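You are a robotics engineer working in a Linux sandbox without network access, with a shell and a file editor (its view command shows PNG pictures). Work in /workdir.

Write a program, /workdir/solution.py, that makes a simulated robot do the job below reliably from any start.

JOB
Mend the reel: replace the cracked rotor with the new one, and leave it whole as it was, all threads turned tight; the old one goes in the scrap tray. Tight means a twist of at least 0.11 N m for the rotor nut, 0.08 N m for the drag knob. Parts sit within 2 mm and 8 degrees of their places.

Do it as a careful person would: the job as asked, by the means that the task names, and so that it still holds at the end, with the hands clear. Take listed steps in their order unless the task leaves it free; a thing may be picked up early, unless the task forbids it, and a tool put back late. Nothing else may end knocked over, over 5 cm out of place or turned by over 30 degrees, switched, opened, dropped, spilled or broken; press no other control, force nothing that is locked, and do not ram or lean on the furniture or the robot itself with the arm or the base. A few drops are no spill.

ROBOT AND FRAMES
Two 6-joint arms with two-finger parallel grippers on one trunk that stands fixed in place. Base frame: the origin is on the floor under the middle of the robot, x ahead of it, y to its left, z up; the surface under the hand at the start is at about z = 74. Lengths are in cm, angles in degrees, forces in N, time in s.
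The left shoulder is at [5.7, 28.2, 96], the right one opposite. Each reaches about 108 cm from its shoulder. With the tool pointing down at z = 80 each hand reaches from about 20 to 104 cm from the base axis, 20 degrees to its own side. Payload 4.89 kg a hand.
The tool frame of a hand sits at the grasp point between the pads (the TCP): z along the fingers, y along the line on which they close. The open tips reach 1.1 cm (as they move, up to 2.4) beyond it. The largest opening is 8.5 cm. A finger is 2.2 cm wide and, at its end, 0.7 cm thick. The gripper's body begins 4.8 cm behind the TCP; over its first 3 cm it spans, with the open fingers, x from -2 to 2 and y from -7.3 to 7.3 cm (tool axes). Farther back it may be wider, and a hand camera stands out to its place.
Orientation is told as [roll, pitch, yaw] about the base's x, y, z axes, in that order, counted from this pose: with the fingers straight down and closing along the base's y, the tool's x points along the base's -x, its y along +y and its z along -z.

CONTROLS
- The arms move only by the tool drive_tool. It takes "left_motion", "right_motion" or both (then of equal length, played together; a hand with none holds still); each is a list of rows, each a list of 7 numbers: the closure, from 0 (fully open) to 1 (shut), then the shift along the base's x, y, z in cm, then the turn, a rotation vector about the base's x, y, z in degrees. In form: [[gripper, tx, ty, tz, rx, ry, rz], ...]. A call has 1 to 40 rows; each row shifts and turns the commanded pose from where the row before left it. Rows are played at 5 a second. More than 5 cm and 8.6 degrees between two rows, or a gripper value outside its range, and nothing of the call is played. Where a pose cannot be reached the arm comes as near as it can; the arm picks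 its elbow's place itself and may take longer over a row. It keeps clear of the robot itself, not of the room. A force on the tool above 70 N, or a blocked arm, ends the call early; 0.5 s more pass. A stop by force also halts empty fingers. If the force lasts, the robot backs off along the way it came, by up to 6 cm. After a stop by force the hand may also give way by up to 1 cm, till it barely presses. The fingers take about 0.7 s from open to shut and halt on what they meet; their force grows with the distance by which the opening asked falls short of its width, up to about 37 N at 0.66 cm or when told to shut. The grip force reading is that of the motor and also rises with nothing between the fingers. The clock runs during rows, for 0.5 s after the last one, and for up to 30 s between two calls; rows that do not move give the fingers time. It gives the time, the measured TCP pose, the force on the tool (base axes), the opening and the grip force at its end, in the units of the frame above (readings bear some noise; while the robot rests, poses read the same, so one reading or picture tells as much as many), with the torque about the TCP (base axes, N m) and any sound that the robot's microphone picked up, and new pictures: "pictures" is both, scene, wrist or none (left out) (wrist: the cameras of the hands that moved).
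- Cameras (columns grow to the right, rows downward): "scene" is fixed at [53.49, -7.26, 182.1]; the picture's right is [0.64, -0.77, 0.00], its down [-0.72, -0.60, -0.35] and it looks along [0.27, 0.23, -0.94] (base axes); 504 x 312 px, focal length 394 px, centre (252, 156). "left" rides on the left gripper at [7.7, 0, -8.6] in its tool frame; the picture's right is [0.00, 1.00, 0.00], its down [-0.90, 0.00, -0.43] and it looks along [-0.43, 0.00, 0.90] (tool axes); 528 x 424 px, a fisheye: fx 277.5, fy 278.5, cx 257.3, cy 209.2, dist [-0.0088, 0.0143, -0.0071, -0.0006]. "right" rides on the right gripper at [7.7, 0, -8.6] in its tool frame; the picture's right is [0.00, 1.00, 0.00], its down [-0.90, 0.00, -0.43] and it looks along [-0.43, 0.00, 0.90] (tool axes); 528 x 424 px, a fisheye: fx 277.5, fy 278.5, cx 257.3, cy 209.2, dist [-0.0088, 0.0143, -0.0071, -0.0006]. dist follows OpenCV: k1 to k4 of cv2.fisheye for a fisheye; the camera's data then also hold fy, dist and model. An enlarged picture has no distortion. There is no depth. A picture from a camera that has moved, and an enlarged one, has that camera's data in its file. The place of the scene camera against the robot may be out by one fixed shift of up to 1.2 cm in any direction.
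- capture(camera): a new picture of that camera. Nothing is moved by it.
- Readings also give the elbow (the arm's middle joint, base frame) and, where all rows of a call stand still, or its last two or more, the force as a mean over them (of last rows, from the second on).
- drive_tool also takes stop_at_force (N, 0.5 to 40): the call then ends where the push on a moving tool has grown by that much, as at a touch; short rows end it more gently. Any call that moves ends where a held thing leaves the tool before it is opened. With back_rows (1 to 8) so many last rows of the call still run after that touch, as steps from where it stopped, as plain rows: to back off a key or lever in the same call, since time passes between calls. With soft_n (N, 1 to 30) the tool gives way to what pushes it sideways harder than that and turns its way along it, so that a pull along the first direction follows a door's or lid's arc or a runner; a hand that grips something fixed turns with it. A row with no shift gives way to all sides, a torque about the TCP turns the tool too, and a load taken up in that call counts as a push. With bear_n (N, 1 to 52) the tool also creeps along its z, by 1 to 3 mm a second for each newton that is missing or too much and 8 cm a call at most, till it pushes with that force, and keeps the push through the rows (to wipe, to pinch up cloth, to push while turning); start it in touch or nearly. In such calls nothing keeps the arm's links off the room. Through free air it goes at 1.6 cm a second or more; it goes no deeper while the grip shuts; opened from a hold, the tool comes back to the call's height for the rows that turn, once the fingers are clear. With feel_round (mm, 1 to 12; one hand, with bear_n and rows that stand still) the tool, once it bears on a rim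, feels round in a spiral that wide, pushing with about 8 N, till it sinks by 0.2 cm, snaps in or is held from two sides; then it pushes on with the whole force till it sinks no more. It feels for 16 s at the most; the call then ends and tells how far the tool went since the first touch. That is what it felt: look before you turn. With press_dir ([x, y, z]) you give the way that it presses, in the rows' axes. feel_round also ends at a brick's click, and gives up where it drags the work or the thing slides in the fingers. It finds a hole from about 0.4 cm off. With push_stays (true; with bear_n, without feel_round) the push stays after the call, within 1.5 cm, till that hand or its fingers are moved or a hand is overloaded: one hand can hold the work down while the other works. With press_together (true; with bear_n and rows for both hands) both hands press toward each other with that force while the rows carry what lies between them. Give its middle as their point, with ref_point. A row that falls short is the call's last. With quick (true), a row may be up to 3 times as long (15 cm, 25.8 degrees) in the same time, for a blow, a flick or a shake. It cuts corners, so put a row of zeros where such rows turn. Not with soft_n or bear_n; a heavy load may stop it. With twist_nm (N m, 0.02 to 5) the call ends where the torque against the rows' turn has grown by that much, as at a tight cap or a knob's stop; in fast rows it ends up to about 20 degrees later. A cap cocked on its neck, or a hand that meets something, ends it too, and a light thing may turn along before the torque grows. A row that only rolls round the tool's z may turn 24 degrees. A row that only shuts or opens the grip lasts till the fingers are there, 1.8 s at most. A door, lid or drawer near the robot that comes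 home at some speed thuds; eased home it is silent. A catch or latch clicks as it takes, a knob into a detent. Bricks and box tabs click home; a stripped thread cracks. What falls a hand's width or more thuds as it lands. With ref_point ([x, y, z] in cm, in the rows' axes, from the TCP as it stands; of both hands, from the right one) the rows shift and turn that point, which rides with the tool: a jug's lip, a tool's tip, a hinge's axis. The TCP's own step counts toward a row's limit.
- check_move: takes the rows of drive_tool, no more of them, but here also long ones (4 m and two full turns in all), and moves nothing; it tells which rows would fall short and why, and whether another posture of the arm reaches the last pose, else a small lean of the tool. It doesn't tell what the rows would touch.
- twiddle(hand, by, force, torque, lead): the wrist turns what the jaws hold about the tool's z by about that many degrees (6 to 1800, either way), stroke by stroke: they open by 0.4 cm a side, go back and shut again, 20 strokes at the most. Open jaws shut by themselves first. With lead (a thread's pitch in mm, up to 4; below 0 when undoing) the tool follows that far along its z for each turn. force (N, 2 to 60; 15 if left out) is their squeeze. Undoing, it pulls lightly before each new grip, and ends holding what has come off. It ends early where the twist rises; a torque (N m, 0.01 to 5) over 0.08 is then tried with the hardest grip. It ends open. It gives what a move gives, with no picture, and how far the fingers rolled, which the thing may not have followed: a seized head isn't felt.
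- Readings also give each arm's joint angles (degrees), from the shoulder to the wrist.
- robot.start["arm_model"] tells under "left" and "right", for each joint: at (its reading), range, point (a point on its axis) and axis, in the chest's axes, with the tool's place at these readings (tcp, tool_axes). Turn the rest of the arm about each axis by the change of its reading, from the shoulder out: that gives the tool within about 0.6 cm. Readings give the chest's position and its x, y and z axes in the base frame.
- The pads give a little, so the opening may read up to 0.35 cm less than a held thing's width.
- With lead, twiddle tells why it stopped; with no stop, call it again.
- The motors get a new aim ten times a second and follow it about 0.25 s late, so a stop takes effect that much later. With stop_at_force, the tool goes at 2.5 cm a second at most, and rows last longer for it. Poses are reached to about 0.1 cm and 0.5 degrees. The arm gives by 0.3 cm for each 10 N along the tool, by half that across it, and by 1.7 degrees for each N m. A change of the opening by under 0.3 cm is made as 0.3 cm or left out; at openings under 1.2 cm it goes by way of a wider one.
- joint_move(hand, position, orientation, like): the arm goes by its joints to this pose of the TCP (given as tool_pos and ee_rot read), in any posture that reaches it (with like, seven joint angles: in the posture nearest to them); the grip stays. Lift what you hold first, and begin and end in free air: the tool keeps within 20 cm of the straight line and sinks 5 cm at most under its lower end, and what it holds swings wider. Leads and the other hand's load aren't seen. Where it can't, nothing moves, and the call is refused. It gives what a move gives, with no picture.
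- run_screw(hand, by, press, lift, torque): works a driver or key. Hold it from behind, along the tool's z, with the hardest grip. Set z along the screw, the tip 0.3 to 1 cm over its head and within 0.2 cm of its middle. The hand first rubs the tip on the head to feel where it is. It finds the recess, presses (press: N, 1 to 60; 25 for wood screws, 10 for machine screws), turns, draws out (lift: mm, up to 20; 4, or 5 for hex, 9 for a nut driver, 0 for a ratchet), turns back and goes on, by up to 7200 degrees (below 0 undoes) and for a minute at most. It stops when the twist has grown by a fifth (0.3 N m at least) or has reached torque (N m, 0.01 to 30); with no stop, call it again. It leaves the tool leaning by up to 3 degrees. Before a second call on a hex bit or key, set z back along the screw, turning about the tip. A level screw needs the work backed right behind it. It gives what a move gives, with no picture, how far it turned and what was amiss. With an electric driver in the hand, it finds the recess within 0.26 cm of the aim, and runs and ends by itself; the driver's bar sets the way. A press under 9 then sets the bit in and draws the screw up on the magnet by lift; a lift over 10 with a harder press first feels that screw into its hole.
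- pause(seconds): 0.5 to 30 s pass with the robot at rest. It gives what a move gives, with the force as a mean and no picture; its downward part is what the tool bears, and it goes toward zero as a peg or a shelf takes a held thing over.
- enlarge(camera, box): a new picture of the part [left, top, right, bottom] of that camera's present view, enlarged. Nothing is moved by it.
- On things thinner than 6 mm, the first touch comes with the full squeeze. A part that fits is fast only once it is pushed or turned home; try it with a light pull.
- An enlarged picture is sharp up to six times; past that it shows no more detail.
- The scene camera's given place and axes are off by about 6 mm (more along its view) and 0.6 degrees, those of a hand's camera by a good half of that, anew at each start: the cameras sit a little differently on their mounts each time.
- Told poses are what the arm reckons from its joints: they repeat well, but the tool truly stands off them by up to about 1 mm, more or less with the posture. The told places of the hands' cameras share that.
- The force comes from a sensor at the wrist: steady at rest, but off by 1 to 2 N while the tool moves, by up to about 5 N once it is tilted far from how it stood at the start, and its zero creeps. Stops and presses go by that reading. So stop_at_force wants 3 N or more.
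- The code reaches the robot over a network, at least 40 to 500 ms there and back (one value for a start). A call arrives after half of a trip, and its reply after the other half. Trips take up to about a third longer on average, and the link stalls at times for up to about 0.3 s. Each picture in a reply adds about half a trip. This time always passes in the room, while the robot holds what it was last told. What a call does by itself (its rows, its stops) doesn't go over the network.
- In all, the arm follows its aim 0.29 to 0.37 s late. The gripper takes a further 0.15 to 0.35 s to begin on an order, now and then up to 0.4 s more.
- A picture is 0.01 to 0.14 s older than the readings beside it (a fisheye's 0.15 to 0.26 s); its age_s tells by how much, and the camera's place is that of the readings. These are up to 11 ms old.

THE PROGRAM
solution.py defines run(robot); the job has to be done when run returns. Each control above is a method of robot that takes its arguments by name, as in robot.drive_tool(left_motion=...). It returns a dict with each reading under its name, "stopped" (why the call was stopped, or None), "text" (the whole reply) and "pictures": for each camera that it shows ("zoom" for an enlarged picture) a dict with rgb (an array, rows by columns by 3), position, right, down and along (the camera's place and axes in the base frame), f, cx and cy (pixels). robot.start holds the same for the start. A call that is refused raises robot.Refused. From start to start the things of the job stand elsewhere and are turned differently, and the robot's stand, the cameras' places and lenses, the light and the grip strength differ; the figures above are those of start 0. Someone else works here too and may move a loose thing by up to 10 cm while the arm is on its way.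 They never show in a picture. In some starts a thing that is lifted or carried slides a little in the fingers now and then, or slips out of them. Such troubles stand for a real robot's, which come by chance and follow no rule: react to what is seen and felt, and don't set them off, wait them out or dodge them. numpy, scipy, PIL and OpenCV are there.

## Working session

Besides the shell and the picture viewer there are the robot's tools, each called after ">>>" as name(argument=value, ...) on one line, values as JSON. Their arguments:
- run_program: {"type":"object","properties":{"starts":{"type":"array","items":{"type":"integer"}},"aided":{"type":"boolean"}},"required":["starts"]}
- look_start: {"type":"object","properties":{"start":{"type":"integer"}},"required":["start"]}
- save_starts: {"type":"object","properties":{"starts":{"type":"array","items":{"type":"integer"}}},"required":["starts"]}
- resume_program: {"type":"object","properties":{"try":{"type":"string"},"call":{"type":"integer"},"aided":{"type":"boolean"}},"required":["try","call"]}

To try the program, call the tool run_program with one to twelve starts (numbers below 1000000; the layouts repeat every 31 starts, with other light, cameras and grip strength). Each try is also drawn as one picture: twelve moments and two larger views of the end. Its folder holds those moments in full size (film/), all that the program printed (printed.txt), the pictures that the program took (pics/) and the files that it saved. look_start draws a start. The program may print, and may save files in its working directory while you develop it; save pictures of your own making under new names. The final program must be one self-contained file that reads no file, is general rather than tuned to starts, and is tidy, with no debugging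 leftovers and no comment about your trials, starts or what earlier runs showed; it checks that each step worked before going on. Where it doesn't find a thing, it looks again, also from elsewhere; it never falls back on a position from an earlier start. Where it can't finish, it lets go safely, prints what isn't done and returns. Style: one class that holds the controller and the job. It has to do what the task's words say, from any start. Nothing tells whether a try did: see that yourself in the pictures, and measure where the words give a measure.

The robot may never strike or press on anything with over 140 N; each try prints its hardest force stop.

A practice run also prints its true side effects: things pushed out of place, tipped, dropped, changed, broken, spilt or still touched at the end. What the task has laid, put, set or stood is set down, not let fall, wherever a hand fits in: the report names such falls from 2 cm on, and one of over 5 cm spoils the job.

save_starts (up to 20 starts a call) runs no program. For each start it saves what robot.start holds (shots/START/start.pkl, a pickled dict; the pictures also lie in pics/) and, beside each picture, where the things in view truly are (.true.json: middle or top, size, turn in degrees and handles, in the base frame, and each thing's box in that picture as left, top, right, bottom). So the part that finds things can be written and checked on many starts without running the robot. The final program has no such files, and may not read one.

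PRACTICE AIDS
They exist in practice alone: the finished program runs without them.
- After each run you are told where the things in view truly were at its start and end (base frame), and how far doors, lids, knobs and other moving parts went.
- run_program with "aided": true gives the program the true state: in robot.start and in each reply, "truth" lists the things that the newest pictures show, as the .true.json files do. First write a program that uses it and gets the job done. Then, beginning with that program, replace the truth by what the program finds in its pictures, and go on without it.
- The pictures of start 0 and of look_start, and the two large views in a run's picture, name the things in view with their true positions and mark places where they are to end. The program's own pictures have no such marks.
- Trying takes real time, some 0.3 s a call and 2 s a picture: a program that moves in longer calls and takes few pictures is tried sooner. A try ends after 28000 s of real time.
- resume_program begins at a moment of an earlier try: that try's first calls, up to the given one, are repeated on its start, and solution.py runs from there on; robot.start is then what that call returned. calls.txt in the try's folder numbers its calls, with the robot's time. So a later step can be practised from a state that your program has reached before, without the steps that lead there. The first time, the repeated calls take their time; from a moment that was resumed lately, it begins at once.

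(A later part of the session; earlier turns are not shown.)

View /workdir/dev/m.png

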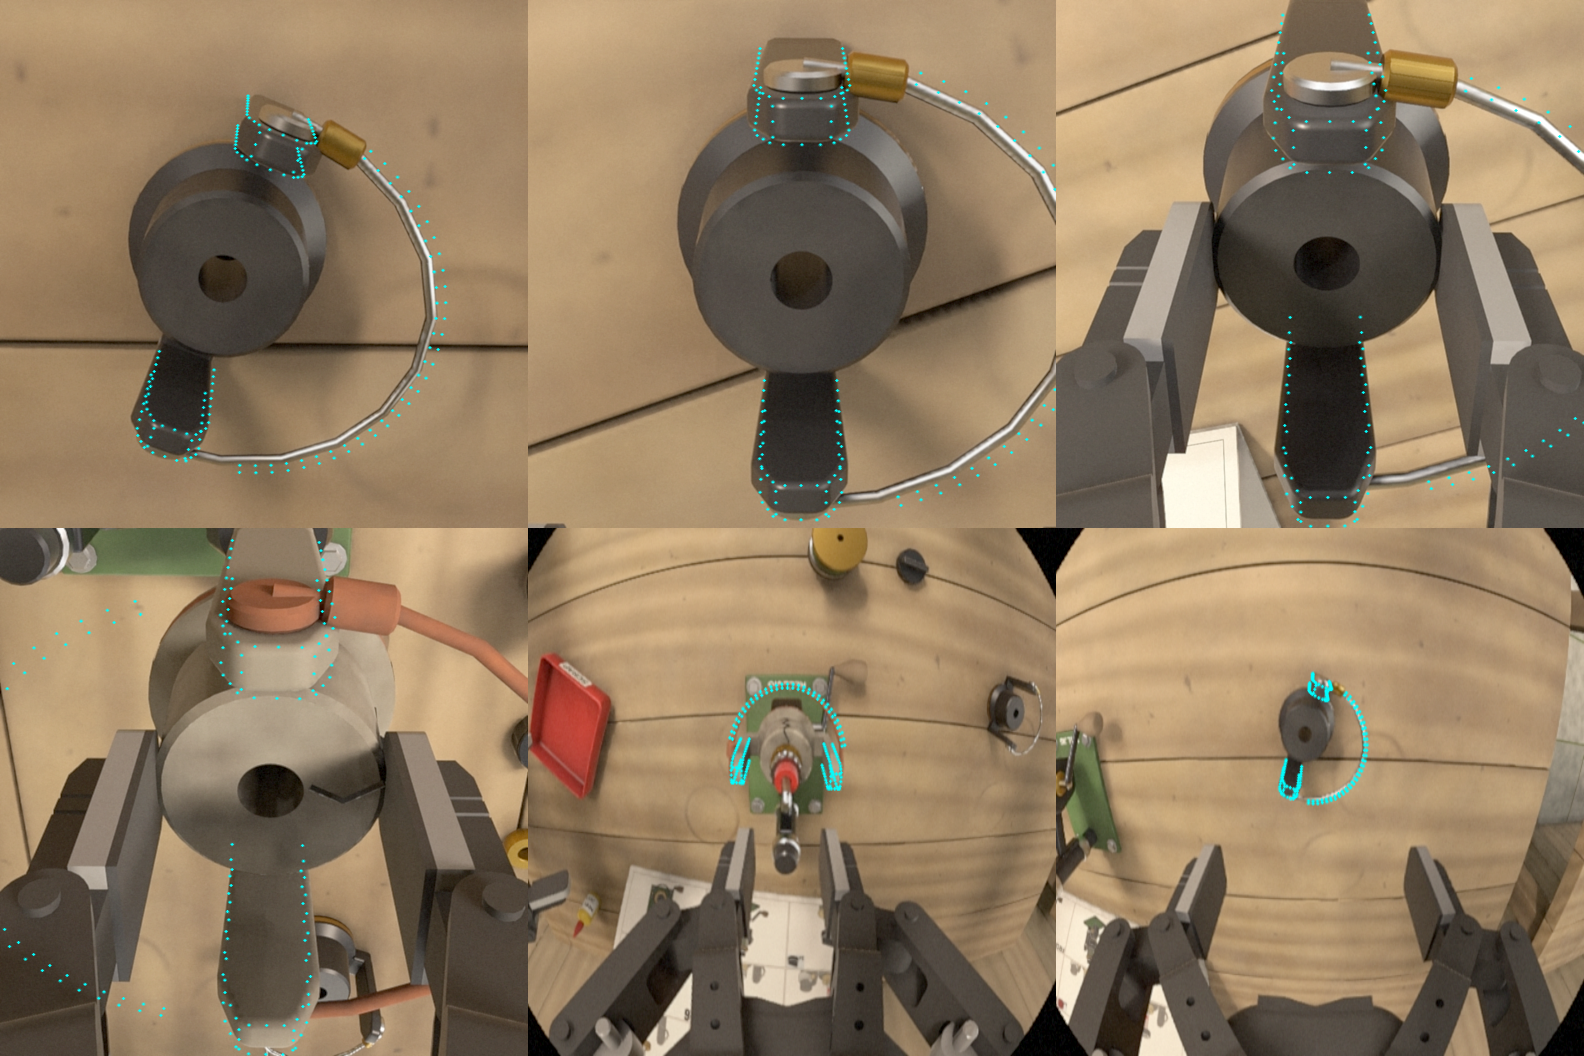

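View /workdir/dev/m2.png

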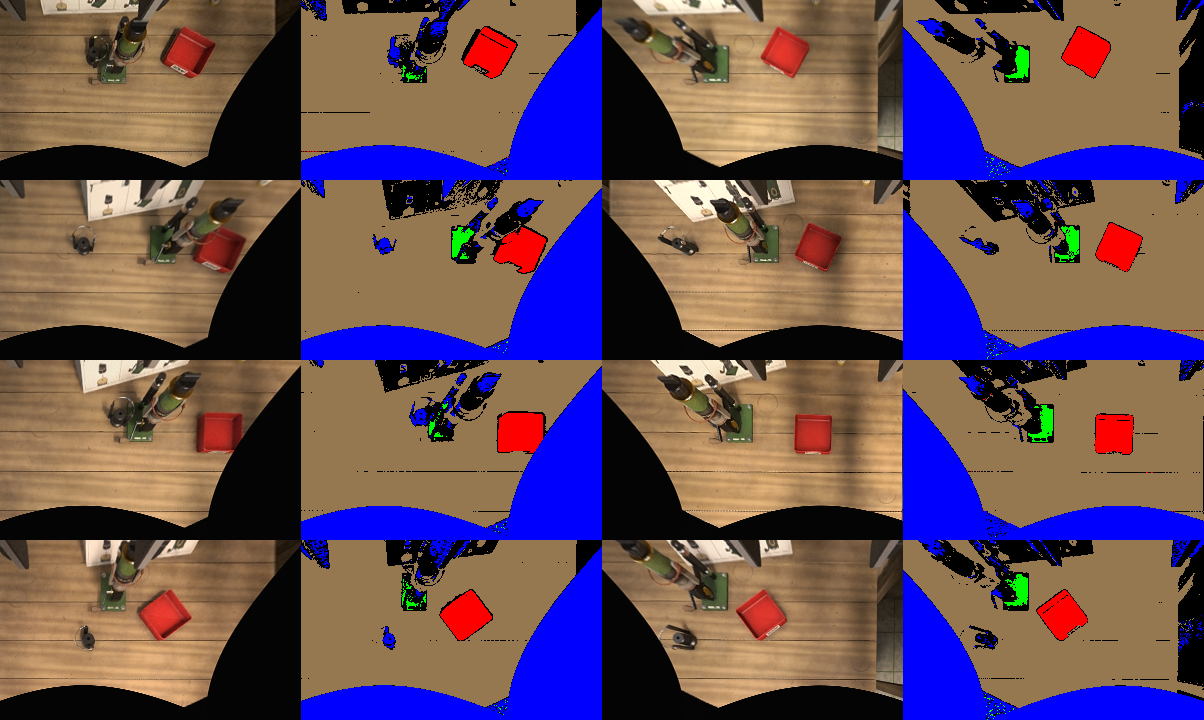

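```bash
cd /workdir; ls -la . dev runs shots | head -120; cat dev/common.py
```

```text
.:
total 36
drwxr-xr-x  7 agent agent 4096 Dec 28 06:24 .
drwxr-xr-x 22 root  root  4096 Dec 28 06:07 ..
drwxr-xr-x  2 agent agent 4096 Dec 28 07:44 dev
drwxr-xr-x  2 agent agent 4096 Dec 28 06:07 pics
drwxr-xr-x 14 agent agent 4096 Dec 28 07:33 runs
drwxr-xr-x 22 agent agent 4096 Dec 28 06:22 shots
-rw-r--r--  1 agent agent 5561 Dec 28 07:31 solution.py
drwxr-xr-x  3 agent agent 4096 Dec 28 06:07 start0

dev:
total 7520
drwxr-xr-x 2 agent agent    4096 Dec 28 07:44 .
drwxr-xr-x 7 agent agent    4096 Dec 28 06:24 ..
-rw-r--r-- 1 agent agent     746 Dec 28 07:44 col0.py
-rw-r--r-- 1 agent agent    3659 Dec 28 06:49 common.py
-rw-r--r-- 1 agent agent     931 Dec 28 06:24 e1.py
-rw-r--r-- 1 agent agent     396 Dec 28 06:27 e2.py
-rw-r--r-- 1 agent agent     553 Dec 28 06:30 e3.py
-rw-r--r-- 1 agent agent     646 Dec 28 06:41 e4.py
-rw-r--r-- 1 agent agent     725 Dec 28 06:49 e5.py
-rw-r--r-- 1 agent agent    1958 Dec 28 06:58 e6.py
-rw-r--r-- 1 agent agent    2983 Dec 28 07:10 e7.py
-rw-r--r-- 1 agent agent    1902 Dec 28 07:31 e8.py
-rw-r--r-- 1 agent agent    3246 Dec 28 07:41 fit0.py
-rw-r--r-- 1 agent agent    1840 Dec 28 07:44 fit1.py
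-rw-r--r-- 1 agent agent 2115864 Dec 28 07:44 m.png
-rw-r--r-- 1 agent agent  559391 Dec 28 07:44 m2.png
-rw-r--r-- 1 agent agent     322 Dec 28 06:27 mont.py
-rw-r--r-- 1 agent agent 3073120 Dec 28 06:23 scenes0.png
-rw-r--r-- 1 agent agent 1879376 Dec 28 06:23 scenes1.png
-rw-r--r-- 1 agent agent     762 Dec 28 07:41 vis.py

runs:
total 56
drwxr-xr-x 14 agent agent 4096 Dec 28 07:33 .
drwxr-xr-x  7 agent agent 4096 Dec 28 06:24 ..
drwxr-xr-x  3 agent agent 4096 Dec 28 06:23 002_start1
drwxr-xr-x  4 agent agent 4096 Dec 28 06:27 003_start1
drwxr-xr-x  4 agent agent 4096 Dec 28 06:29 004_start1
drwxr-xr-x  4 agent agent 4096 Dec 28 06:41 005_start1
drwxr-xr-x  4 agent agent 4096 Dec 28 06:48 006_start1
drwxr-xr-x  4 agent agent 4096 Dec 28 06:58 007_start1
drwxr-xr-x  4 agent agent 4096 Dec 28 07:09 008_start1
drwxr-xr-x  4 agent agent 4096 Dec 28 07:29 009_start1
drwxr-xr-x  4 agent agent 4096 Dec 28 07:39 010_start0
drwxr-xr-x  4 agent agent 4096 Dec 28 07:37 010_start3
drwxr-xr-x  4 agent agent 4096 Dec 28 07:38 010_start4
drwxr-xr-x  4 agent agent 4096 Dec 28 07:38 010_start8

shots:
total 88
drwxr-xr-x 22 agent agent 4096 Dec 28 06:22 .
drwxr-xr-x  7 agent agent 4096 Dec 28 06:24 ..
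drwxr-xr-x  3 agent agent 4096 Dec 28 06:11 0
drwxr-xr-x  3 agent agent 4096 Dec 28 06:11 1
drwxr-xr-x  3 agent agent 4096 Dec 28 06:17 10
drwxr-xr-x  3 agent agent 4096 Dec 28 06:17 11
drwxr-xr-x  3 agent agent 4096 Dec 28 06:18 12
drwxr-xr-x  3 agent agent 4096 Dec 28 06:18 13
drwxr-xr-x  3 agent agent 4096 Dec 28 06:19 14
drwxr-xr-x  3 agent agent 4096 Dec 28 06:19 15
drwxr-xr-x  3 agent agent 4096 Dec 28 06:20 16
drwxr-xr-x  3 agent agent 4096 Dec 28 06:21 17
drwxr-xr-x  3 agent agent 4096 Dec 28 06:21 18
drwxr-xr-x  3 agent agent 4096 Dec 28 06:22 19
drwxr-xr-x  3 agent agent 4096 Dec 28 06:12 2
drwxr-xr-x  3 agent agent 4096 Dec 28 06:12 3
drwxr-xr-x  3 agent agent 4096 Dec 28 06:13 4
drwxr-xr-x  3 agent agent 4096 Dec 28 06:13 5
drwxr-xr-x  3 agent agent 4096 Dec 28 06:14 6
drwxr-xr-x  3 agent agent 4096 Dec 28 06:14 7
drwxr-xr-x  3 agent agent 4096 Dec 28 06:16 8
drwxr-xr-x  3 agent agent 4096 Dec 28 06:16 9
import numpy as np, cv2, pickle
from PIL import Image
from scipy.spatial.transform import Rotation as Rot
R0=np.diag([-1.,1.,-1.])
def rot_of(rpy): return Rot.from_euler('xyz',rpy,degrees=True).as_matrix()@R0
def rpy_of(R): return Rot.from_matrix(R@R0.T).as_euler('xyz',degrees=True)
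class X:
    def __init__(s,robot):
        s.r=robot; s.last=robot.start; s.n=0; s.g={'left':0.,'right':0.}
    def pose(s,h): return np.array(s.last[h+'_tool_pos']),rot_of(s.last[h+'_ee_rot'])
    def show(s,tag,h='left'):
        l=s.last
        print(tag,'t',l['t'],l[h+'_tool_pos'],l[h+'_ee_rot'],'F',l[h+'_wrist_force'],'M',l[h+'_moment'],'w',l[h+'_width'],'gf',l[h+'_grip_force'],'stop',l['stopped'])
    def move(s,h,p=None,rpy=None,g=None,step=3.,**kw):
        p0,Ra=s.pose(h)
        p=p0 if p is None else np.array(p,float)
        Rb=Ra if rpy is None else rot_of(rpy)
        if g is not None: s.g[h]=g
        rv=Rot.from_matrix(Rb@Ra.T).as_rotvec(degrees=True)
        n=int(max(1,np.ceil(np.linalg.norm(p-p0)/step),np.ceil(np.linalg.norm(rv)/8)))
        rows=[[s.g[h],*((p-p0)/n),*(rv/n)]]*n
        rows=[[float(v) for v in r] for r in rows]
        while rows:
            s.last=s.r.drive_tool(**{h+'_motion':rows[:40]},**kw); rows=rows[40:]
            if s.last['stopped']: break
        s.show('move',h)
        return s.last
    def save(s,pic,name):
        Image.fromarray(pic['rgb']).save(name+'.png'); pickle.dump(pic,open(name+'.pkl','wb'))
    def cap(s,cam,name):
        r=s.r.capture(camera=cam); s.save(r['pictures'][cam],name); return r['pictures'][cam]
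    def zoom(s,cam,box,name):
        r=s.r.enlarge(camera=cam,box=[int(b) for b in box]); s.save(r['pictures']['zoom'],name); return r['pictures']['zoom']
    def zoom_at(s,cam,pic,P,half,name):
        u,v=project(pic,P); return s.zoom(cam,[u-half,v-half,u+half,v+half],name)
def project(pic,P):
    d=np.asarray(P,float)-pic['position']
    x,y,z=d@pic['right'],d@pic['down'],d@pic['along']
    if pic.get('model')=='fisheye':
        r=np.hypot(x,y)+1e-12; th=np.arctan2(r,z); k=pic['dist']
        td=th*(1+k[0]*th**2+k[1]*th**4+k[2]*th**6+k[3]*th**8)
        return np.stack([pic['cx']+pic['f']*td*x/r,pic['cy']+pic['fy']*td*y/r],-1)
    return np.stack([pic['cx']+pic['f']*x/z,pic['cy']+pic.get('fy',pic['f'])*y/z],-1)
def tip(w): return 1.1+np.sqrt(5.75**2-(w/2-0.57)**2)-4.42
def G(w): return float(np.clip(1-w/8.5,0,1))
def obs(x,name,P=(82,15,90),half=60):
    p=x.cap('right',name+'_r'); x.zoom_at('right',p,P,half,name)
def extra(r):
    print('   >>',' | '.join(l for l in r['text'].split('\n') if not l.startswith(('left_','right_','chest','t:'))))
def truth(r):
    for t in r.get('truth',[]): print('     ',t)
def rows(x,h,rs,**kw):
    x.g[h]=rs[-1][0]
    x.last=x.r.drive_tool(**{h+'_motion':[[float(v) for v in r] for r in rs]},**kw); return x.last
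def grip(x,h,g,n=1): return rows(x,h,[[g,0,0,0,0,0,0]]*n)
def roll(x,h,ang,dz=0,per=24,**kw):
    n=int(np.ceil(abs(ang)/per))
    return rows(x,h,[[x.g[h],0,0,dz/n,0,0,ang/n]]*n,**kw)
def tr(x,*names):
    r=x.r.capture(camera='right')
    for t in r.get('truth',[]):
        if not names or t['name'] in names: print('     ',t['name'],t.get('centre'),t['size'],t['yaw'],t.get('tilt'),t.get('foot_top_z'))
def j7(x,h): return x.last[h+'_joint angles'][6]
def things(x,cam='right'):
    r=x.r.capture(camera=cam)
    return {t['name']:t for t in r['truth']}
def down(x,h,dz,f=4):
    n=int(np.ceil(dz/0.3))
    rows(x,h,[[x.g[h],0,0,-dz/n,0,0,0]]*n,stop_at_force=f); x.show('down',h); extra(x.last)
def inhand(x,h,name,dz=2.0,half=60):
    p=x.cap(h,name+'_f'); P,R=x.pose(h); x.zoom_at(h,p,P+R[:,2]*dz,half,name)
```

```bash
cd /workdir; cat dev/vis.py dev/fit0.py dev/fit1.py dev/col0.py dev/mont.py
```

```text
import numpy as np, cv2, pickle, sys
from PIL import Image
sys.path.insert(0,'/workdir/dev')
from common import project
def L(n): return pickle.load(open('/workdir/runs/'+n+'.pkl','rb'))
def ortho(pic,c,z,half,res):
    g=np.arange(-half,half+1e-9,res); X,Y=np.meshgrid(c[0]-g,c[1]-g,indexing='ij')
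    uv=project(pic,np.stack([X,Y,np.full_like(X,z)],-1)).astype(np.float32)
    return cv2.remap(pic['rgb'],uv[...,0],uv[...,1],cv2.INTER_CUBIC)
def grid(im,half,res,step=1):
    im=im.copy()
    for k in np.arange(-int(half),int(half)+.1,step):
        i=int(round((half+k)/res)); col=(0,255,255) if k else (255,255,0)
        if i<im.shape[0]:
            im[i,::4]=col; im[::4,i]=col
    return im
def gam(im,g=0.6): return (255*(im/255.)**g).astype(np.uint8)
import sys; sys.path.insert(0,'/workdir/dev')
from vis import *
import time
# rings: radius, height, arc: 'all','near','far'
RINGS={
 'knob':[(1.9,0.03,'near'),(1.9,1.2,'near'),(1.78,1.4,'all')],
 'spool':[(2.75,6.17,'all'),(2.68,6.25,'all'),(0.34,6.25,'all'),(2.75,6.0,'near')],
 'spacer':[(0.8,0.96,'all'),(0.74,1.02,'all'),(0.41,1.02,'all'),(0.35,0.96,'all'),(0.8,0.05,'near')],
 'wheel':[(1.13,0.95,'all'),(0.41,0.95,'all'),(0.35,0.89,'all')],
 'nut':[(1.2,1.0,'all'),(0.6,1.0,'all'),(0.54,0.94,'all')],
 'rotor':[(2.1,3.85,'all'),(1.96,4.0,'all'),(0.58,4.0,'all')],
 'post':[(1.05,0.,'all')],
}
def ring_model(name,toward):
    P=[];T=[]
    for r,h,arc in RINGS[name]:
        a=np.linspace(0,2*np.pi,48,endpoint=False) if arc=='all' else toward+np.linspace(-1.2,1.2,18)
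        P.append(np.c_[r*np.cos(a),r*np.sin(a),np.full(len(a),h)]); T.append(np.c_[-np.sin(a),np.cos(a),0*a])
    return np.vstack(P),np.vstack(T)
def field(pic,sigma):
    im=cv2.GaussianBlur(np.sqrt(pic['rgb'].astype(np.float32)/255),(0,0),sigma)
    gx=cv2.Sobel(im,-1,1,0)*(sigma*0.31); gy=cv2.Sobel(im,-1,0,1)*(sigma*0.31)
    xx,yy,xy=(gx*gx).sum(2),(gy*gy).sum(2),(gx*gy).sum(2)
    m=np.sqrt(xx+yy)+1e-6; w=1/(m*(m+0.06))
    return np.dstack([(xx-yy)*w,2*xy*w])
def score(pic,F,P,T):
    uv=project(pic,P); d=project(pic,P+0.01*T)-uv
    s=cv2.remap(F,uv.astype(np.float32),None,cv2.INTER_LINEAR)
    n=(d**2).sum(-1)+1e-12
    return ((s[...,0]*(d[...,1]**2-d[...,0]**2)-s[...,1]*2*d[...,0]*d[...,1])/n).mean(-1)
def fit(pic,name,guess,span,zspan=0):
    best=np.array(guess,float); top=RINGS[name][0][1]
    step=0.1
    for step,blur in ((0.1,0.07),(0.03,0.035),(0.01,0.02)):
        ray=best+[0,0,top]-pic['position']; scale=pic['f']/np.linalg.norm(ray)
        P,T=ring_model(name,np.arctan2(-ray[1],-ray[0]))
        F=field(pic,max(0.8,blur*scale))
        g=np.arange(-round(span/step),round(span/step)+1)*step
        gz=np.arange(-round(zspan/step/4),round(zspan/step/4)+1)*step*4
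        X,Y,Z=[v.ravel() for v in np.meshgrid(g,g,gz)]
        C=best+np.c_[X,Y,0*X]+Z[:,None]*ray/ray[2]
        s=score(pic,F,C[:,None]+P,T); i=s.argmax(); best=C[i]
        span=step*1.2; zspan=zspan and step*4.8
    return best,s[i],(P,T)
def draw(pic,c,P):
    im=gam(pic['rgb'],0.7).copy()
    for u,v in project(pic,c+P): cv2.circle(im,(int(u*16),int(v*16)),14,(0,255,255),-1,cv2.LINE_AA,4)
    return im
if __name__=='__main__':
    ims=[]
    for n,name,g in [('007_start1/knob_in','knob',[82.03,15.03,99.07-2.84]),('007_start1/spool_in','spool',[82.02,15.04,101.92-6.09]),('008_start1/spacer_in','spacer',[82,15,97.5-2.65]),('008_start1/wheel_in','wheel',[82,15,97.5-2.45]),('008_start1/nut_in','nut',[82,15,97.5-2.77]),('009_start1/new_in','rotor',[78.83,46.99,101-5.6])]:
        pic=L(n); t=time.time(); c,s,(P,T)=fit(pic,name,g,0.6,0.8); print(n,np.round(c-g,2),round(s,2),round(time.time()-t,2)); ims.append(draw(pic,c,P))
    Image.fromarray(np.vstack([np.hstack(ims[:3]),np.hstack(ims[3:])])).save('/workdir/dev/m.png')
    for st,a in (('0',[82,15]),('3',[82,-5]),('4',[82,5]),('8',[87,15])):
        for k in range(6):
            pic=L(f'010_start{st}/cal{k}'); g=[*a,86.08]; c,s,_=fit(pic,'spool',g,1.0,0.8); print(st,k,np.round(c-g,2),round(s,2))
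import sys; sys.path.insert(0,'/workdir/dev')
from fit0 import *
def rotor_lines():
    segs=[]
    for s in (1,-1):
        for u in (1,-1):
            segs+=[[(0.8*u,3.95*s,1.5),(0.8*u,3.95*s,5.5)],[(0.8*u,3.2*s,1.5),(0.8*u,3.2*s,5.5)],[(0.47*u,3.2*s,6.25),(0.47*u,3.95*s,6.25)],[(0.8*u,3.95*s,5.5),(0.47*u,3.95*s,6.25)],[(0.8*u,3.2*s,5.5),(0.47*u,3.2*s,6.25)]]
        segs+=[[(-.45,3.95*s,6.25),(.45,3.95*s,6.25)],[(-.45,3.2*s,6.25),(.45,3.2*s,6.25)]]
    P=[];T=[]
    for a,b in np.array(segs):
        n=int(np.clip(np.linalg.norm(b-a)/0.3,3,8)); P.append(a+np.outer((np.arange(n)+.5)/n,b-a)); T.append(np.tile((b-a)/np.linalg.norm(b-a),(n,1)))
    t=np.linspace(-1.25,1.25,30)
    for d in (-.1,.1):
        P.append(np.c_[0.45+(4.7+d)*np.cos(t),(4.3+d)*np.sin(t),5.3+0.2*np.cos(t)]); T.append(np.c_[-np.sin(t),np.cos(t),0*t])
    return np.vstack(P),np.vstack(T)
def yawfit(pic,c):
    P,T=rotor_lines(); scale=pic['f']/np.linalg.norm(c+[0,0,4]-pic['position'])
    A=np.arange(0,360,1.); R=np.array([[[np.cos(a),np.sin(a),0],[-np.sin(a),np.cos(a),0],[0,0,1]] for a in np.radians(A)])
    s=score(pic,field(pic,max(.8,0.06*scale)),c+P@R,T@R); i=s.argmax()
    far=np.abs((A-A[i]+180)%360-180)>20
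    return A[i],s[i],s[far].max(),P@R[i]
if __name__=='__main__':
    ims=[]
    for n,g,y in [('003_start1/e_z',[78.83,46.99,74],69),('009_start1/new_top',[78.83,46.99,74],69),('009_start1/new_in',[78.83,46.99,95.4],69),('008_start1/rotor_in',[82,15,95.4],180),('007_start1/stack_top_f',[82,15,83.2],180),('003_start1/e',[78.83,46.99,74],69)]:
        pic=L(n); c,s,_=fit(pic,'rotor',g,0.6,0.8); a,s1,s2,P=yawfit(pic,c); print(n,np.round(c-g,2),round(s,2),a,y,round(s1,2),round(s2,2)); ims.append(cv2.resize(draw(pic,c,P),(528,528)))
    Image.fromarray(np.vstack([np.hstack(ims[:3]),np.hstack(ims[3:])])).save('/workdir/dev/m.png')
import sys; sys.path.insert(0,'/workdir/dev')
from vis import *
ims=[]
for st in '0348':
  row=[]
  for c in ('left','right'):
    pic=L(f'010_start{st}/survey_{c}')
    im=ortho(pic,[75,0],74.3,60,0.4)[60:240].astype(np.float32)+4
    ref=np.median(pic['rgb'][:200,100:430].reshape(-1,3),0)+4
    r=np.log(im/ref); rg=r[...,0]-r[...,1]; bg=r[...,2]-r[...,1]; br=r[...,1]
    wood=(abs(rg)<.13)&(abs(bg)<.22)&(br>-.9)&(br<.7)
    out=np.zeros(im.shape,np.uint8); out[wood]=(150,120,80); out[rg>.6]=(255,0,0); out[(rg<-.4)&(bg<.15)]=(0,255,0); out[(br<-.7)&(bg>.15)&(rg<.3)&(rg>-.4)]=(0,0,255)
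    row+=[im.clip(0,255).astype(np.uint8),out]; print(st,c,ref)
  ims.append(np.hstack(row))
Image.fromarray(np.vstack(ims)).save('/workdir/dev/m2.png')
import sys
from PIL import Image
out=sys.argv[1]; cols=int(sys.argv[2]); ims=[Image.open(f).convert('RGB') for f in sys.argv[3:]]
W=max(i.size[0] for i in ims); H=max(i.size[1] for i in ims)
m=Image.new('RGB',(W*cols,H*((len(ims)+cols-1)//cols)))
for j,i in enumerate(ims): m.paste(i,((j%cols)*W,(j//cols)*H))
m.save(out)
```

```bash
cd /workdir; cat dev/e6.py dev/e7.py dev/e8.py; ls runs/010_start0 runs/008_start1 runs/007_start1 runs/009_start1; python3 - <<'E'
import pickle
s=pickle.load(open('shots/0/start.pkl','rb'))
for k,v in s.items():
    if k=='pictures':
        for c,p in v.items(): print(c,{a:(b if a!='rgb' else b.shape) for a,b in p.items()})
    else: print(k,repr(v)[:900])
E
```

```text
def st(x,h,tag):
    l=x.last; print(tag,l['t'],l[h+'_tool_pos'],l[h+'_ee_rot'][2],'F',l[h+'_wrist_force'],'Mz',l[h+'_moment'][2],'w',l[h+'_width'],(l['stopped'] or '')[:60])
def park(x,h,xy,ztouch,w):
    x.move(h,[82,15,97.5],step=2); x.move(h,[*xy,97.5],step=4.5); x.move(h,[*xy,ztouch+0.6],step=4.5); down(x,h,1.2); grip(x,h,G(w))
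    x.move(h,[*xy,97.5],step=4.5)
def run(robot):
    x=X(robot); h='left'; x.g[h]=G(3.2)
    x.move(h,[82,15,92.08]); grip(x,h,1); st(x,h,'spacer'); obs(x,'spacer_g',(82,15,93),60)
    x.move(h,[82,15,97.5],step=2); inhand(x,h,'spacer_in',2,40)
    park(x,h,(66,12),76.6,3.3)
    x.move(h,[82,15,97.5],step=4.5); x.move(h,[82,15,90.95],step=2); grip(x,h,1); st(x,h,'wheel')
    x.move(h,[82,15,97.5],step=2); inhand(x,h,'wheel_in',2,40)
    park(x,h,(70,4),76.5,3.3)
    x.move(h,[82,15,97.5],step=4.5); inhand(x,h,'nut_top',9,40); x.move(h,[82,15,91.5],step=2); down(x,h,1.75); obs(x,'nut_g',(82,15,90),50)
    for k in range(9):
        roll(x,h,-165-j7(x,h),stop_at_force=6); st(x,h,'back')
        grip(x,h,1); st(x,h,'grip')
        roll(x,h,330,dz=0.092); st(x,h,'turn')
        rows(x,h,[[1,0,0,0.2,0,0,0],[1,0,0,0,0,0,0],[1,0,0,0,0,0,0]]); st(x,h,'pull')
        f=x.last['left_wrist_force'][2]
        if k<2: tr(x,'rotor nut','cracked rotor')
        if f>-2: break
        rows(x,h,[[1,0,0,-0.2,0,0,0]])
        grip(x,h,G(3.3))
    tr(x,'rotor nut','cracked rotor')
    x.move(h,[82,15,97.5],step=2); roll(x,h,10-j7(x,h));  inhand(x,h,'nut_in',2,40); obs(x,'nonut',(82,15,90),50)
    park(x,h,(66,38),76.5,5.2)
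    x.move(h,[82,15,97.5],[0,0,90],step=4.5); x.move(h,[82,15,91],step=3); down(x,h,2.2); grip(x,h,1); st(x,h,'rotor'); obs(x,'rotor_g',(82,15,90),70)
    x.move(h,[82,15,101],step=2); inhand(x,h,'rotor_in',2,90); obs(x,'norotor',(82,15,88),70); tr(x,'cracked rotor')
    x.move(h,[72,-4,101],step=4.5); x.move(h,[72,-4,80.5],step=4.5); down(x,h,2); grip(x,h,G(5.2)); x.move(h,[72,-4,101],step=4.5)
def st(x,h,tag):
    l=x.last; print(tag,l['t'],l[h+'_tool_pos'],l[h+'_ee_rot'][2],'F',l[h+'_wrist_force'],'Mz',l[h+'_moment'][2],'w',l[h+'_width'],(l['stopped'] or '')[:60],l.get('sound',''))
def dn(x,h,dz,f=4):
    n=int(np.ceil(dz/0.5))
    rows(x,h,[[x.g[h],0,0,-dz/n,0,0,0]]*n,stop_at_force=f); st(x,h,'dn')
def fetch(x,h,xy,z,w,yaw=0,zt=97.5):
    x.g[h]=G(w); x.move(h,[*xy,zt],[0,0,yaw],step=4.9); x.move(h,[*xy,z],step=4.9); grip(x,h,1); st(x,h,'got'); x.move(h,[*xy,zt],step=4.9)
def screw(x,h,name,wopen,nfast,limit):
    for k in range(nfast):
        roll(x,h,-330,dz=-0.092,twist_nm=0.06); st(x,h,'turn'); tr(x,name)
        if x.last['stopped']: break
        if k==0:
            rows(x,h,[[1,0,0,0.2,0,0,0],[1,0,0,0,0,0,0],[1,0,0,0,0,0,0]]); st(x,h,'pull'); rows(x,h,[[1,0,0,-0.2,0,0,0]])
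        grip(x,h,G(wopen)); roll(x,h,165-j7(x,h)); grip(x,h,1)
    for k in range(3):
        if x.last['stopped']: break
        roll(x,h,-330,dz=-0.092,per=8.5,twist_nm=0.04); st(x,h,'slow'); tr(x,name)
        if x.last['stopped']: break
        grip(x,h,G(wopen)); roll(x,h,165-j7(x,h)); grip(x,h,1)
    for k in range(25):
        rows(x,h,[[1,0,0,0,0,0,-4]]); st(x,h,'step')
        if abs(x.last[h+'_moment'][2])>limit or j7(x,h)<-172: break
    print(x.last['text']); tr(x,name)
def run(robot):
    x=X(robot); h='left'; x.g[h]=G(5.2)
    x.move(h,[78.83,46.99,90],[0,0,-21],step=4.9); inhand(x,h,'new_top',12,60)
    fetch(x,h,(78.83,46.99),79.6,5.2,-21,90); x.move(h,[78.83,46.99,101],step=4.9); inhand(x,h,'new_in',2,90)
    x.move(h,[82,15,101],[0,0,90],step=4.9); obs(x,'new_over',(82,15,95),60)
    x.move(h,[82.15,15,99.5]); dn(x,h,11.2); tr(x,'rotor'); grip(x,h,G(5.2)); x.move(h,[82,15,97.5],step=4); tr(x,'rotor')
    fetch(x,h,(66,38),76.6,3.5); x.move(h,[82,15,97.5],step=4.9); roll(x,h,165-j7(x,h)); x.move(h,[82,15,96.3]); dn(x,h,7); tr(x,'rotor nut','rotor')
    rows(x,h,[[1,0,0,-0.1,0,0,0]]); st(x,h,'pre')
    screw(x,h,'rotor nut',3.3,6,0.25); tr(x,'rotor')
    grip(x,h,G(3.3)); x.move(h,[82,15,97.5],step=4); roll(x,h,10-j7(x,h))
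    T=things(x,'left'); c=T['click wheel']['centre']
    fetch(x,h,c[:2],76.5,3.3); x.move(h,[82,15,97.5],step=4.9);  x.move(h,[82.15,15,96.3]); dn(x,h,6); grip(x,h,G(3.3)); x.move(h,[82,15,97.5],step=4)
    c=T['spool spacer']['centre']
    fetch(x,h,c[:2],76.6,3.0); x.move(h,[82,15,97.5],step=4.9);  x.move(h,[82,15.15,96.3]); dn(x,h,5); grip(x,h,G(3.0)); x.move(h,[82,15,97.5],step=4)
    tr(x,'click wheel','spool spacer')
    c=T['spool']['centre']
    fetch(x,h,c[:2],80.1,7,0,102); x.move(h,[82,15,102],step=4.9); obs(x,'spool_over',(82,15,95),60); x.move(h,[82.1,15,100]); dn(x,h,8.5); grip(x,h,G(7)); x.move(h,[82,15,99],step=4); tr(x,'spool')
    c=T['drag knob']['centre']
    fetch(x,h,c[:2],76.5,5,0,99); x.move(h,[82,15,99],step=4.9); roll(x,h,165-j7(x,h)); x.move(h,[82,15,96.5]); dn(x,h,2); tr(x,'drag knob')
    rows(x,h,[[1,0,0,-0.1,0,0,0]]); st(x,h,'pre')
    screw(x,h,'drag knob',5,6,2.0); tr(x)
def both(x,tl,tr_,rpy):
    out={}
    n=0; D={}
    for h,t in (('left',tl),('right',tr_)):
        p0,Ra=x.pose(h); rv=Rot.from_matrix(rot_of(rpy)@Ra.T).as_rotvec(degrees=True); D[h]=(np.array(t)-p0,rv)
        n=max(n,int(np.ceil(np.linalg.norm(D[h][0])/4.9)),int(np.ceil(np.linalg.norm(rv)/8)))
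    x.last=x.r.drive_tool(**{h+'_motion':[[0.,*map(float,d/n),*map(float,rv/n)]]*n for h,(d,rv) in D.items()})
def run(robot):
    x=X(robot); T={t['name']:t for t in robot.start['truth']}
    both(x,[68,27,110],[68,-27,110],[0,-10,0])
    for c in ('left','right','scene'): x.cap(c,'survey_'+c)
    T.update(things(x,'left')); T.update(things(x,'right')); pickle.dump(T,open('truth.pkl','wb'))
    a=np.array(T['spool']['centre'][:2]); h='left' if a[1]>0 else 'right'; s=1 if h=='left' else -1
    o='right' if h=='left' else 'left'
    x.move(o,[50,-45*s,110],[0,0,0],step=4.9)
    x.move(h,[*a,101],[0,0,0],step=4.9)
    def view(n):
        p=x.cap(h,'cal%d_f'%n); x.zoom_at(h,p,[*a,92.3],70,'cal%d'%n); pickle.dump({k:v for k,v in x.last.items() if k!='pictures'},open('read%d.pkl'%n,'wb'))
    view(0); roll(x,h,120); view(1); roll(x,h,-240); view(2)
    rows(x,h,[[0,0,0,-4,0,0,0]]); view(3); roll(x,h,120); view(4)
    rows(x,h,[[0,-2,2.5*s,2,0,0,0]]*2); view(5)
    x.move(h,[*a,99],g=1); down(x,h,2.5); x.move(h,[*a,99],g=G(5.0)); x.move(h,[*a,95.0],step=2)
    grip(x,h,1); x.show('grip',h)
    def st(tag): l=x.last; print(tag,l['t'],l[h+'_ee_rot'][2],'Mz',l[h+'_moment'][2],(l['stopped'] or '')[:40],[k for k in l['text'].split('\n') if 'sound' in k or 'heard' in k])
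    for k in range(5): rows(x,h,[[1,0,0,0,0,0,3]]); st('loosen')
    roll(x,h,45); st('loosen')
    roll(x,h,-90,per=4,twist_nm=0.05); st('twist')
    for k in range(22):
        rows(x,h,[[1,0,0,0,0,0,-2 if k<8 else -6]]); st('tight')
    tr(x,'drag knob'); extra(x.last)
    roll(x,h,60); st('loosen');tr(x,'drag knob')
runs/007_start1:
calls.txt
film
film.png
knob_in.pkl
knob_in.png
knob_in_f.pkl
knob_in_f.png
noknob.pkl
noknob.png
noknob_r.pkl
noknob_r.png
nospool.pkl
nospool.png
nospool_r.pkl
nospool_r.png
pics
printed.txt
solution.py
spool_g.pkl
spool_g.png
spool_g_r.pkl
spool_g_r.png
spool_in.pkl
spool_in.png
spool_in_f.pkl
spool_in_f.png
spool_top.pkl
spool_top.png
spool_top_f.pkl
spool_top_f.png
stack_top.pkl
stack_top.png
stack_top_f.pkl
stack_top_f.png

runs/008_start1:
calls.txt
film
film.png
nonut.pkl
nonut.png
nonut_r.pkl
nonut_r.png
norotor.pkl
norotor.png
norotor_r.pkl
norotor_r.png
nut_g.pkl
nut_g.png
nut_g_r.pkl
nut_g_r.png
nut_in.pkl
nut_in.png
nut_in_f.pkl
nut_in_f.png
nut_top.pkl
nut_top.png
nut_top_f.pkl
nut_top_f.png
pics
printed.txt
rotor_g.pkl
rotor_g.png
rotor_g_r.pkl
rotor_g_r.png
rotor_in.pkl
rotor_in.png
rotor_in_f.pkl
rotor_in_f.png
solution.py
spacer_g.pkl
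spacer_g.png
spacer_g_r.pkl
spacer_g_r.png
spacer_in.pkl
spacer_in.png
spacer_in_f.pkl
spacer_in_f.png
wheel_in.pkl
wheel_in.png
wheel_in_f.pkl
wheel_in_f.png

runs/009_start1:
calls.txt
film
film.png
new_in.pkl
new_in.png
new_in_f.pkl
new_in_f.png
new_over.pkl
new_over.png
new_over_r.pkl
new_over_r.png
new_top.pkl
new_top.png
new_top_f.pkl
new_top_f.png
pics
printed.txt
solution.py
spool_over.pkl
spool_over.png
spool_over_r.pkl
spool_over_r.png

runs/010_start0:
cal0.pkl
cal0.png
cal0_f.pkl
cal0_f.png
cal1.pkl
cal1.png
cal1_f.pkl
cal1_f.png
cal2.pkl
cal2.png
cal2_f.pkl
cal2_f.png
cal3.pkl
cal3.png
cal3_f.pkl
cal3_f.png
cal4.pkl
cal4.png
cal4_f.pkl
cal4_f.png
cal5.pkl
cal5.png
cal5_f.pkl
cal5_f.png
calls.txt
film
film.png
pics
printed.txt
read0.pkl
read1.pkl
read2.pkl
read3.pkl
read4.pkl
read5.pkl
solution.py
survey_left.pkl
survey_left.png
survey_right.pkl
survey_right.png
survey_scene.pkl
survey_scene.png
truth.pkl
stopped None
text 't: 0.0\nleft_tool_pos: [57.31, 27.58, 117.18]\nleft_ee_rot: [-0.1, 0.1, 0.1]\nleft_wrist_force: [0.0, -0.4, -0.2]\nleft_moment: [0.05, 0.0, 0.0]\nleft_width: 8.53\nleft_grip_force: 0.0\nleft_joint angles: [1.1, 3.4, 0.0, 82.3, 85.6, 89.9, 1.2]\nleft_elbow: [8.51, 41.3, 138.38]\nright_tool_pos: [52.89, -18.49, 114.3]\nright_ee_rot: [0.0, 0.0, 0.0]\nright_wrist_force: [0.0, -0.1, 0.2]\nright_moment: [0.02, 0.01, 0.0]\nright_width: 8.53\nright_grip_force: 0.0\nright_joint angles: [11.8, 2.1, 0.0, 87.9, 89.9, 89.9, 11.8]\nright_elbow: [7.3, -40.99, 138.5]\nchest position: [-0.01, 0.01, 95.99]\nchest axes: [[1.0, 0.0, 0.0], [0.0, 1.0, 0.0], [0.0, 0.0, 1.0]]'
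t 0.0
left_tool_pos [57.31, 27.58, 117.18]
left_ee_rot [-0.1, 0.1, 0.1]
left_wrist_force [0.0, -0.4, -0.2]
left_moment [0.05, 0.0, 0.0]
left_width 8.53
left_grip_force 0.0
left_joint angles [1.1, 3.4, 0.0, 82.3, 85.6, 89.9, 1.2]
left_elbow [8.51, 41.3, 138.38]
right_tool_pos [52.89, -18.49, 114.3]
right_ee_rot [0.0, 0.0, 0.0]
right_wrist_force [0.0, -0.1, 0.2]
right_moment [0.02, 0.01, 0.0]
right_width 8.53
right_grip_force 0.0
right_joint angles [11.8, 2.1, 0.0, 87.9, 89.9, 89.9, 11.8]
right_elbow [7.3, -40.99, 138.5]
chest position [-0.01, 0.01, 95.99]
chest axes [[1.0, 0.0, 0.0], [0.0, 1.0, 0.0], [0.0, 0.0, 1.0]]
scene {'position': array([ 53.49,  -7.26, 182.1 ]), 'right': array([ 0.6408, -0.7677,  0.    ]), 'down': array([-0.7187, -0.5999, -0.3516]), 'along': array([ 0.27  ,  0.2253, -0.9361]), 'f': 393.8, 'cx': 252.0, 'cy': 156.0, 'age_s': 0.065, 'rgb': (312, 504, 3)}
right {'position': array([ 45.22, -18.51, 122.94]), 'right': array([ 7.e-04,  1.e+00, -8.e-04]), 'down': array([ 9.028e-01, -2.000e-04,  4.300e-01]), 'along': array([ 0.43  , -0.0011, -0.9028]), 'f': 277.5, 'cx': 257.3, 'cy': 209.2, 'fy': 278.5, 'dist': array([-0.0088,  0.0143, -0.0071, -0.0006]), 'model': 'fisheye', 'age_s': 0.226, 'rgb': (424, 528, 3)}
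left {'position': array([ 49.63,  27.57, 125.86]), 'right': array([ 3.0e-04,  1.0e+00, -2.8e-03]), 'down': array([9.033e-01, 9.000e-04, 4.291e-01]), 'along': array([ 0.4291, -0.0026, -0.9033]), 'f': 277.5, 'cx': 257.3, 'cy': 209.2, 'fy': 278.5, 'dist': array([-0.0088,  0.0143, -0.0071, -0.0006]), 'model': 'fisheye', 'age_s': 0.182, 'rgb': (424, 528, 3)}
arm_model {'left': {'at': [1.11, 3.4, 0.01, 82.26, 85.59, 89.93, 1.17], 'range': [[-170.0, 170.0], [-95.0, 112.0], [0.0, 0.0], [2.0, 164.0], [-66.0, 273.0], [-170.0, 170.0], [-175.0, 175.0]], 'point': [[6.0, 42.0, 0.0], [5.73, 28.2, 0.0], [5.73, 28.2, 0.0], [8.51, 41.25, 42.42], [47.59, 40.49, 45.39], [47.34, 27.79, 45.39], [57.33, 27.59, 35.37]], 'axis': [[0.0, 0.0, -1.0], [0.0195, 0.9998, 0.0], [0.0, 0.0, 0.0], [0.0195, 0.9998, 0.0], [-0.0195, -0.9998, 0.0], [0.9998, -0.0195, -0.0013], [0.0013, 0.0012, 1.0]], 'slides': [False, False, False, False, False, False, False], 'tcp': [57.31, 27.57, 21.17], 'tool_axes': [[-1.0, -0.0009, 0.0013], [-0.0009, 1.0, -0.0012], [-0.0013, -0.0012, -1.0]]}, 'right': {'at': [11.8, 2.05, 0.0, 87.88, 89.91, 89.95, 11.78], 'range': [[-170.0, 170.0], [-95.0, 112.0], [0.0, 0.0], [2.0, 164.0], [-66.0, 273.0], [-170.0, 170.0], [-175.0, 175.0]], 'point': [[6.0, -42.0, 0.0]
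```

```bash
cd /workdir; python3 dev/mont.py dev/m.png 3 runs/007_start1/knob_in.png runs/007_start1/spool_in.png runs/008_start1/spacer_in.png runs/008_start1/wheel_in.png runs/008_start1/nut_in.png runs/009_start1/new_in.png
```

```text
(no output)
```

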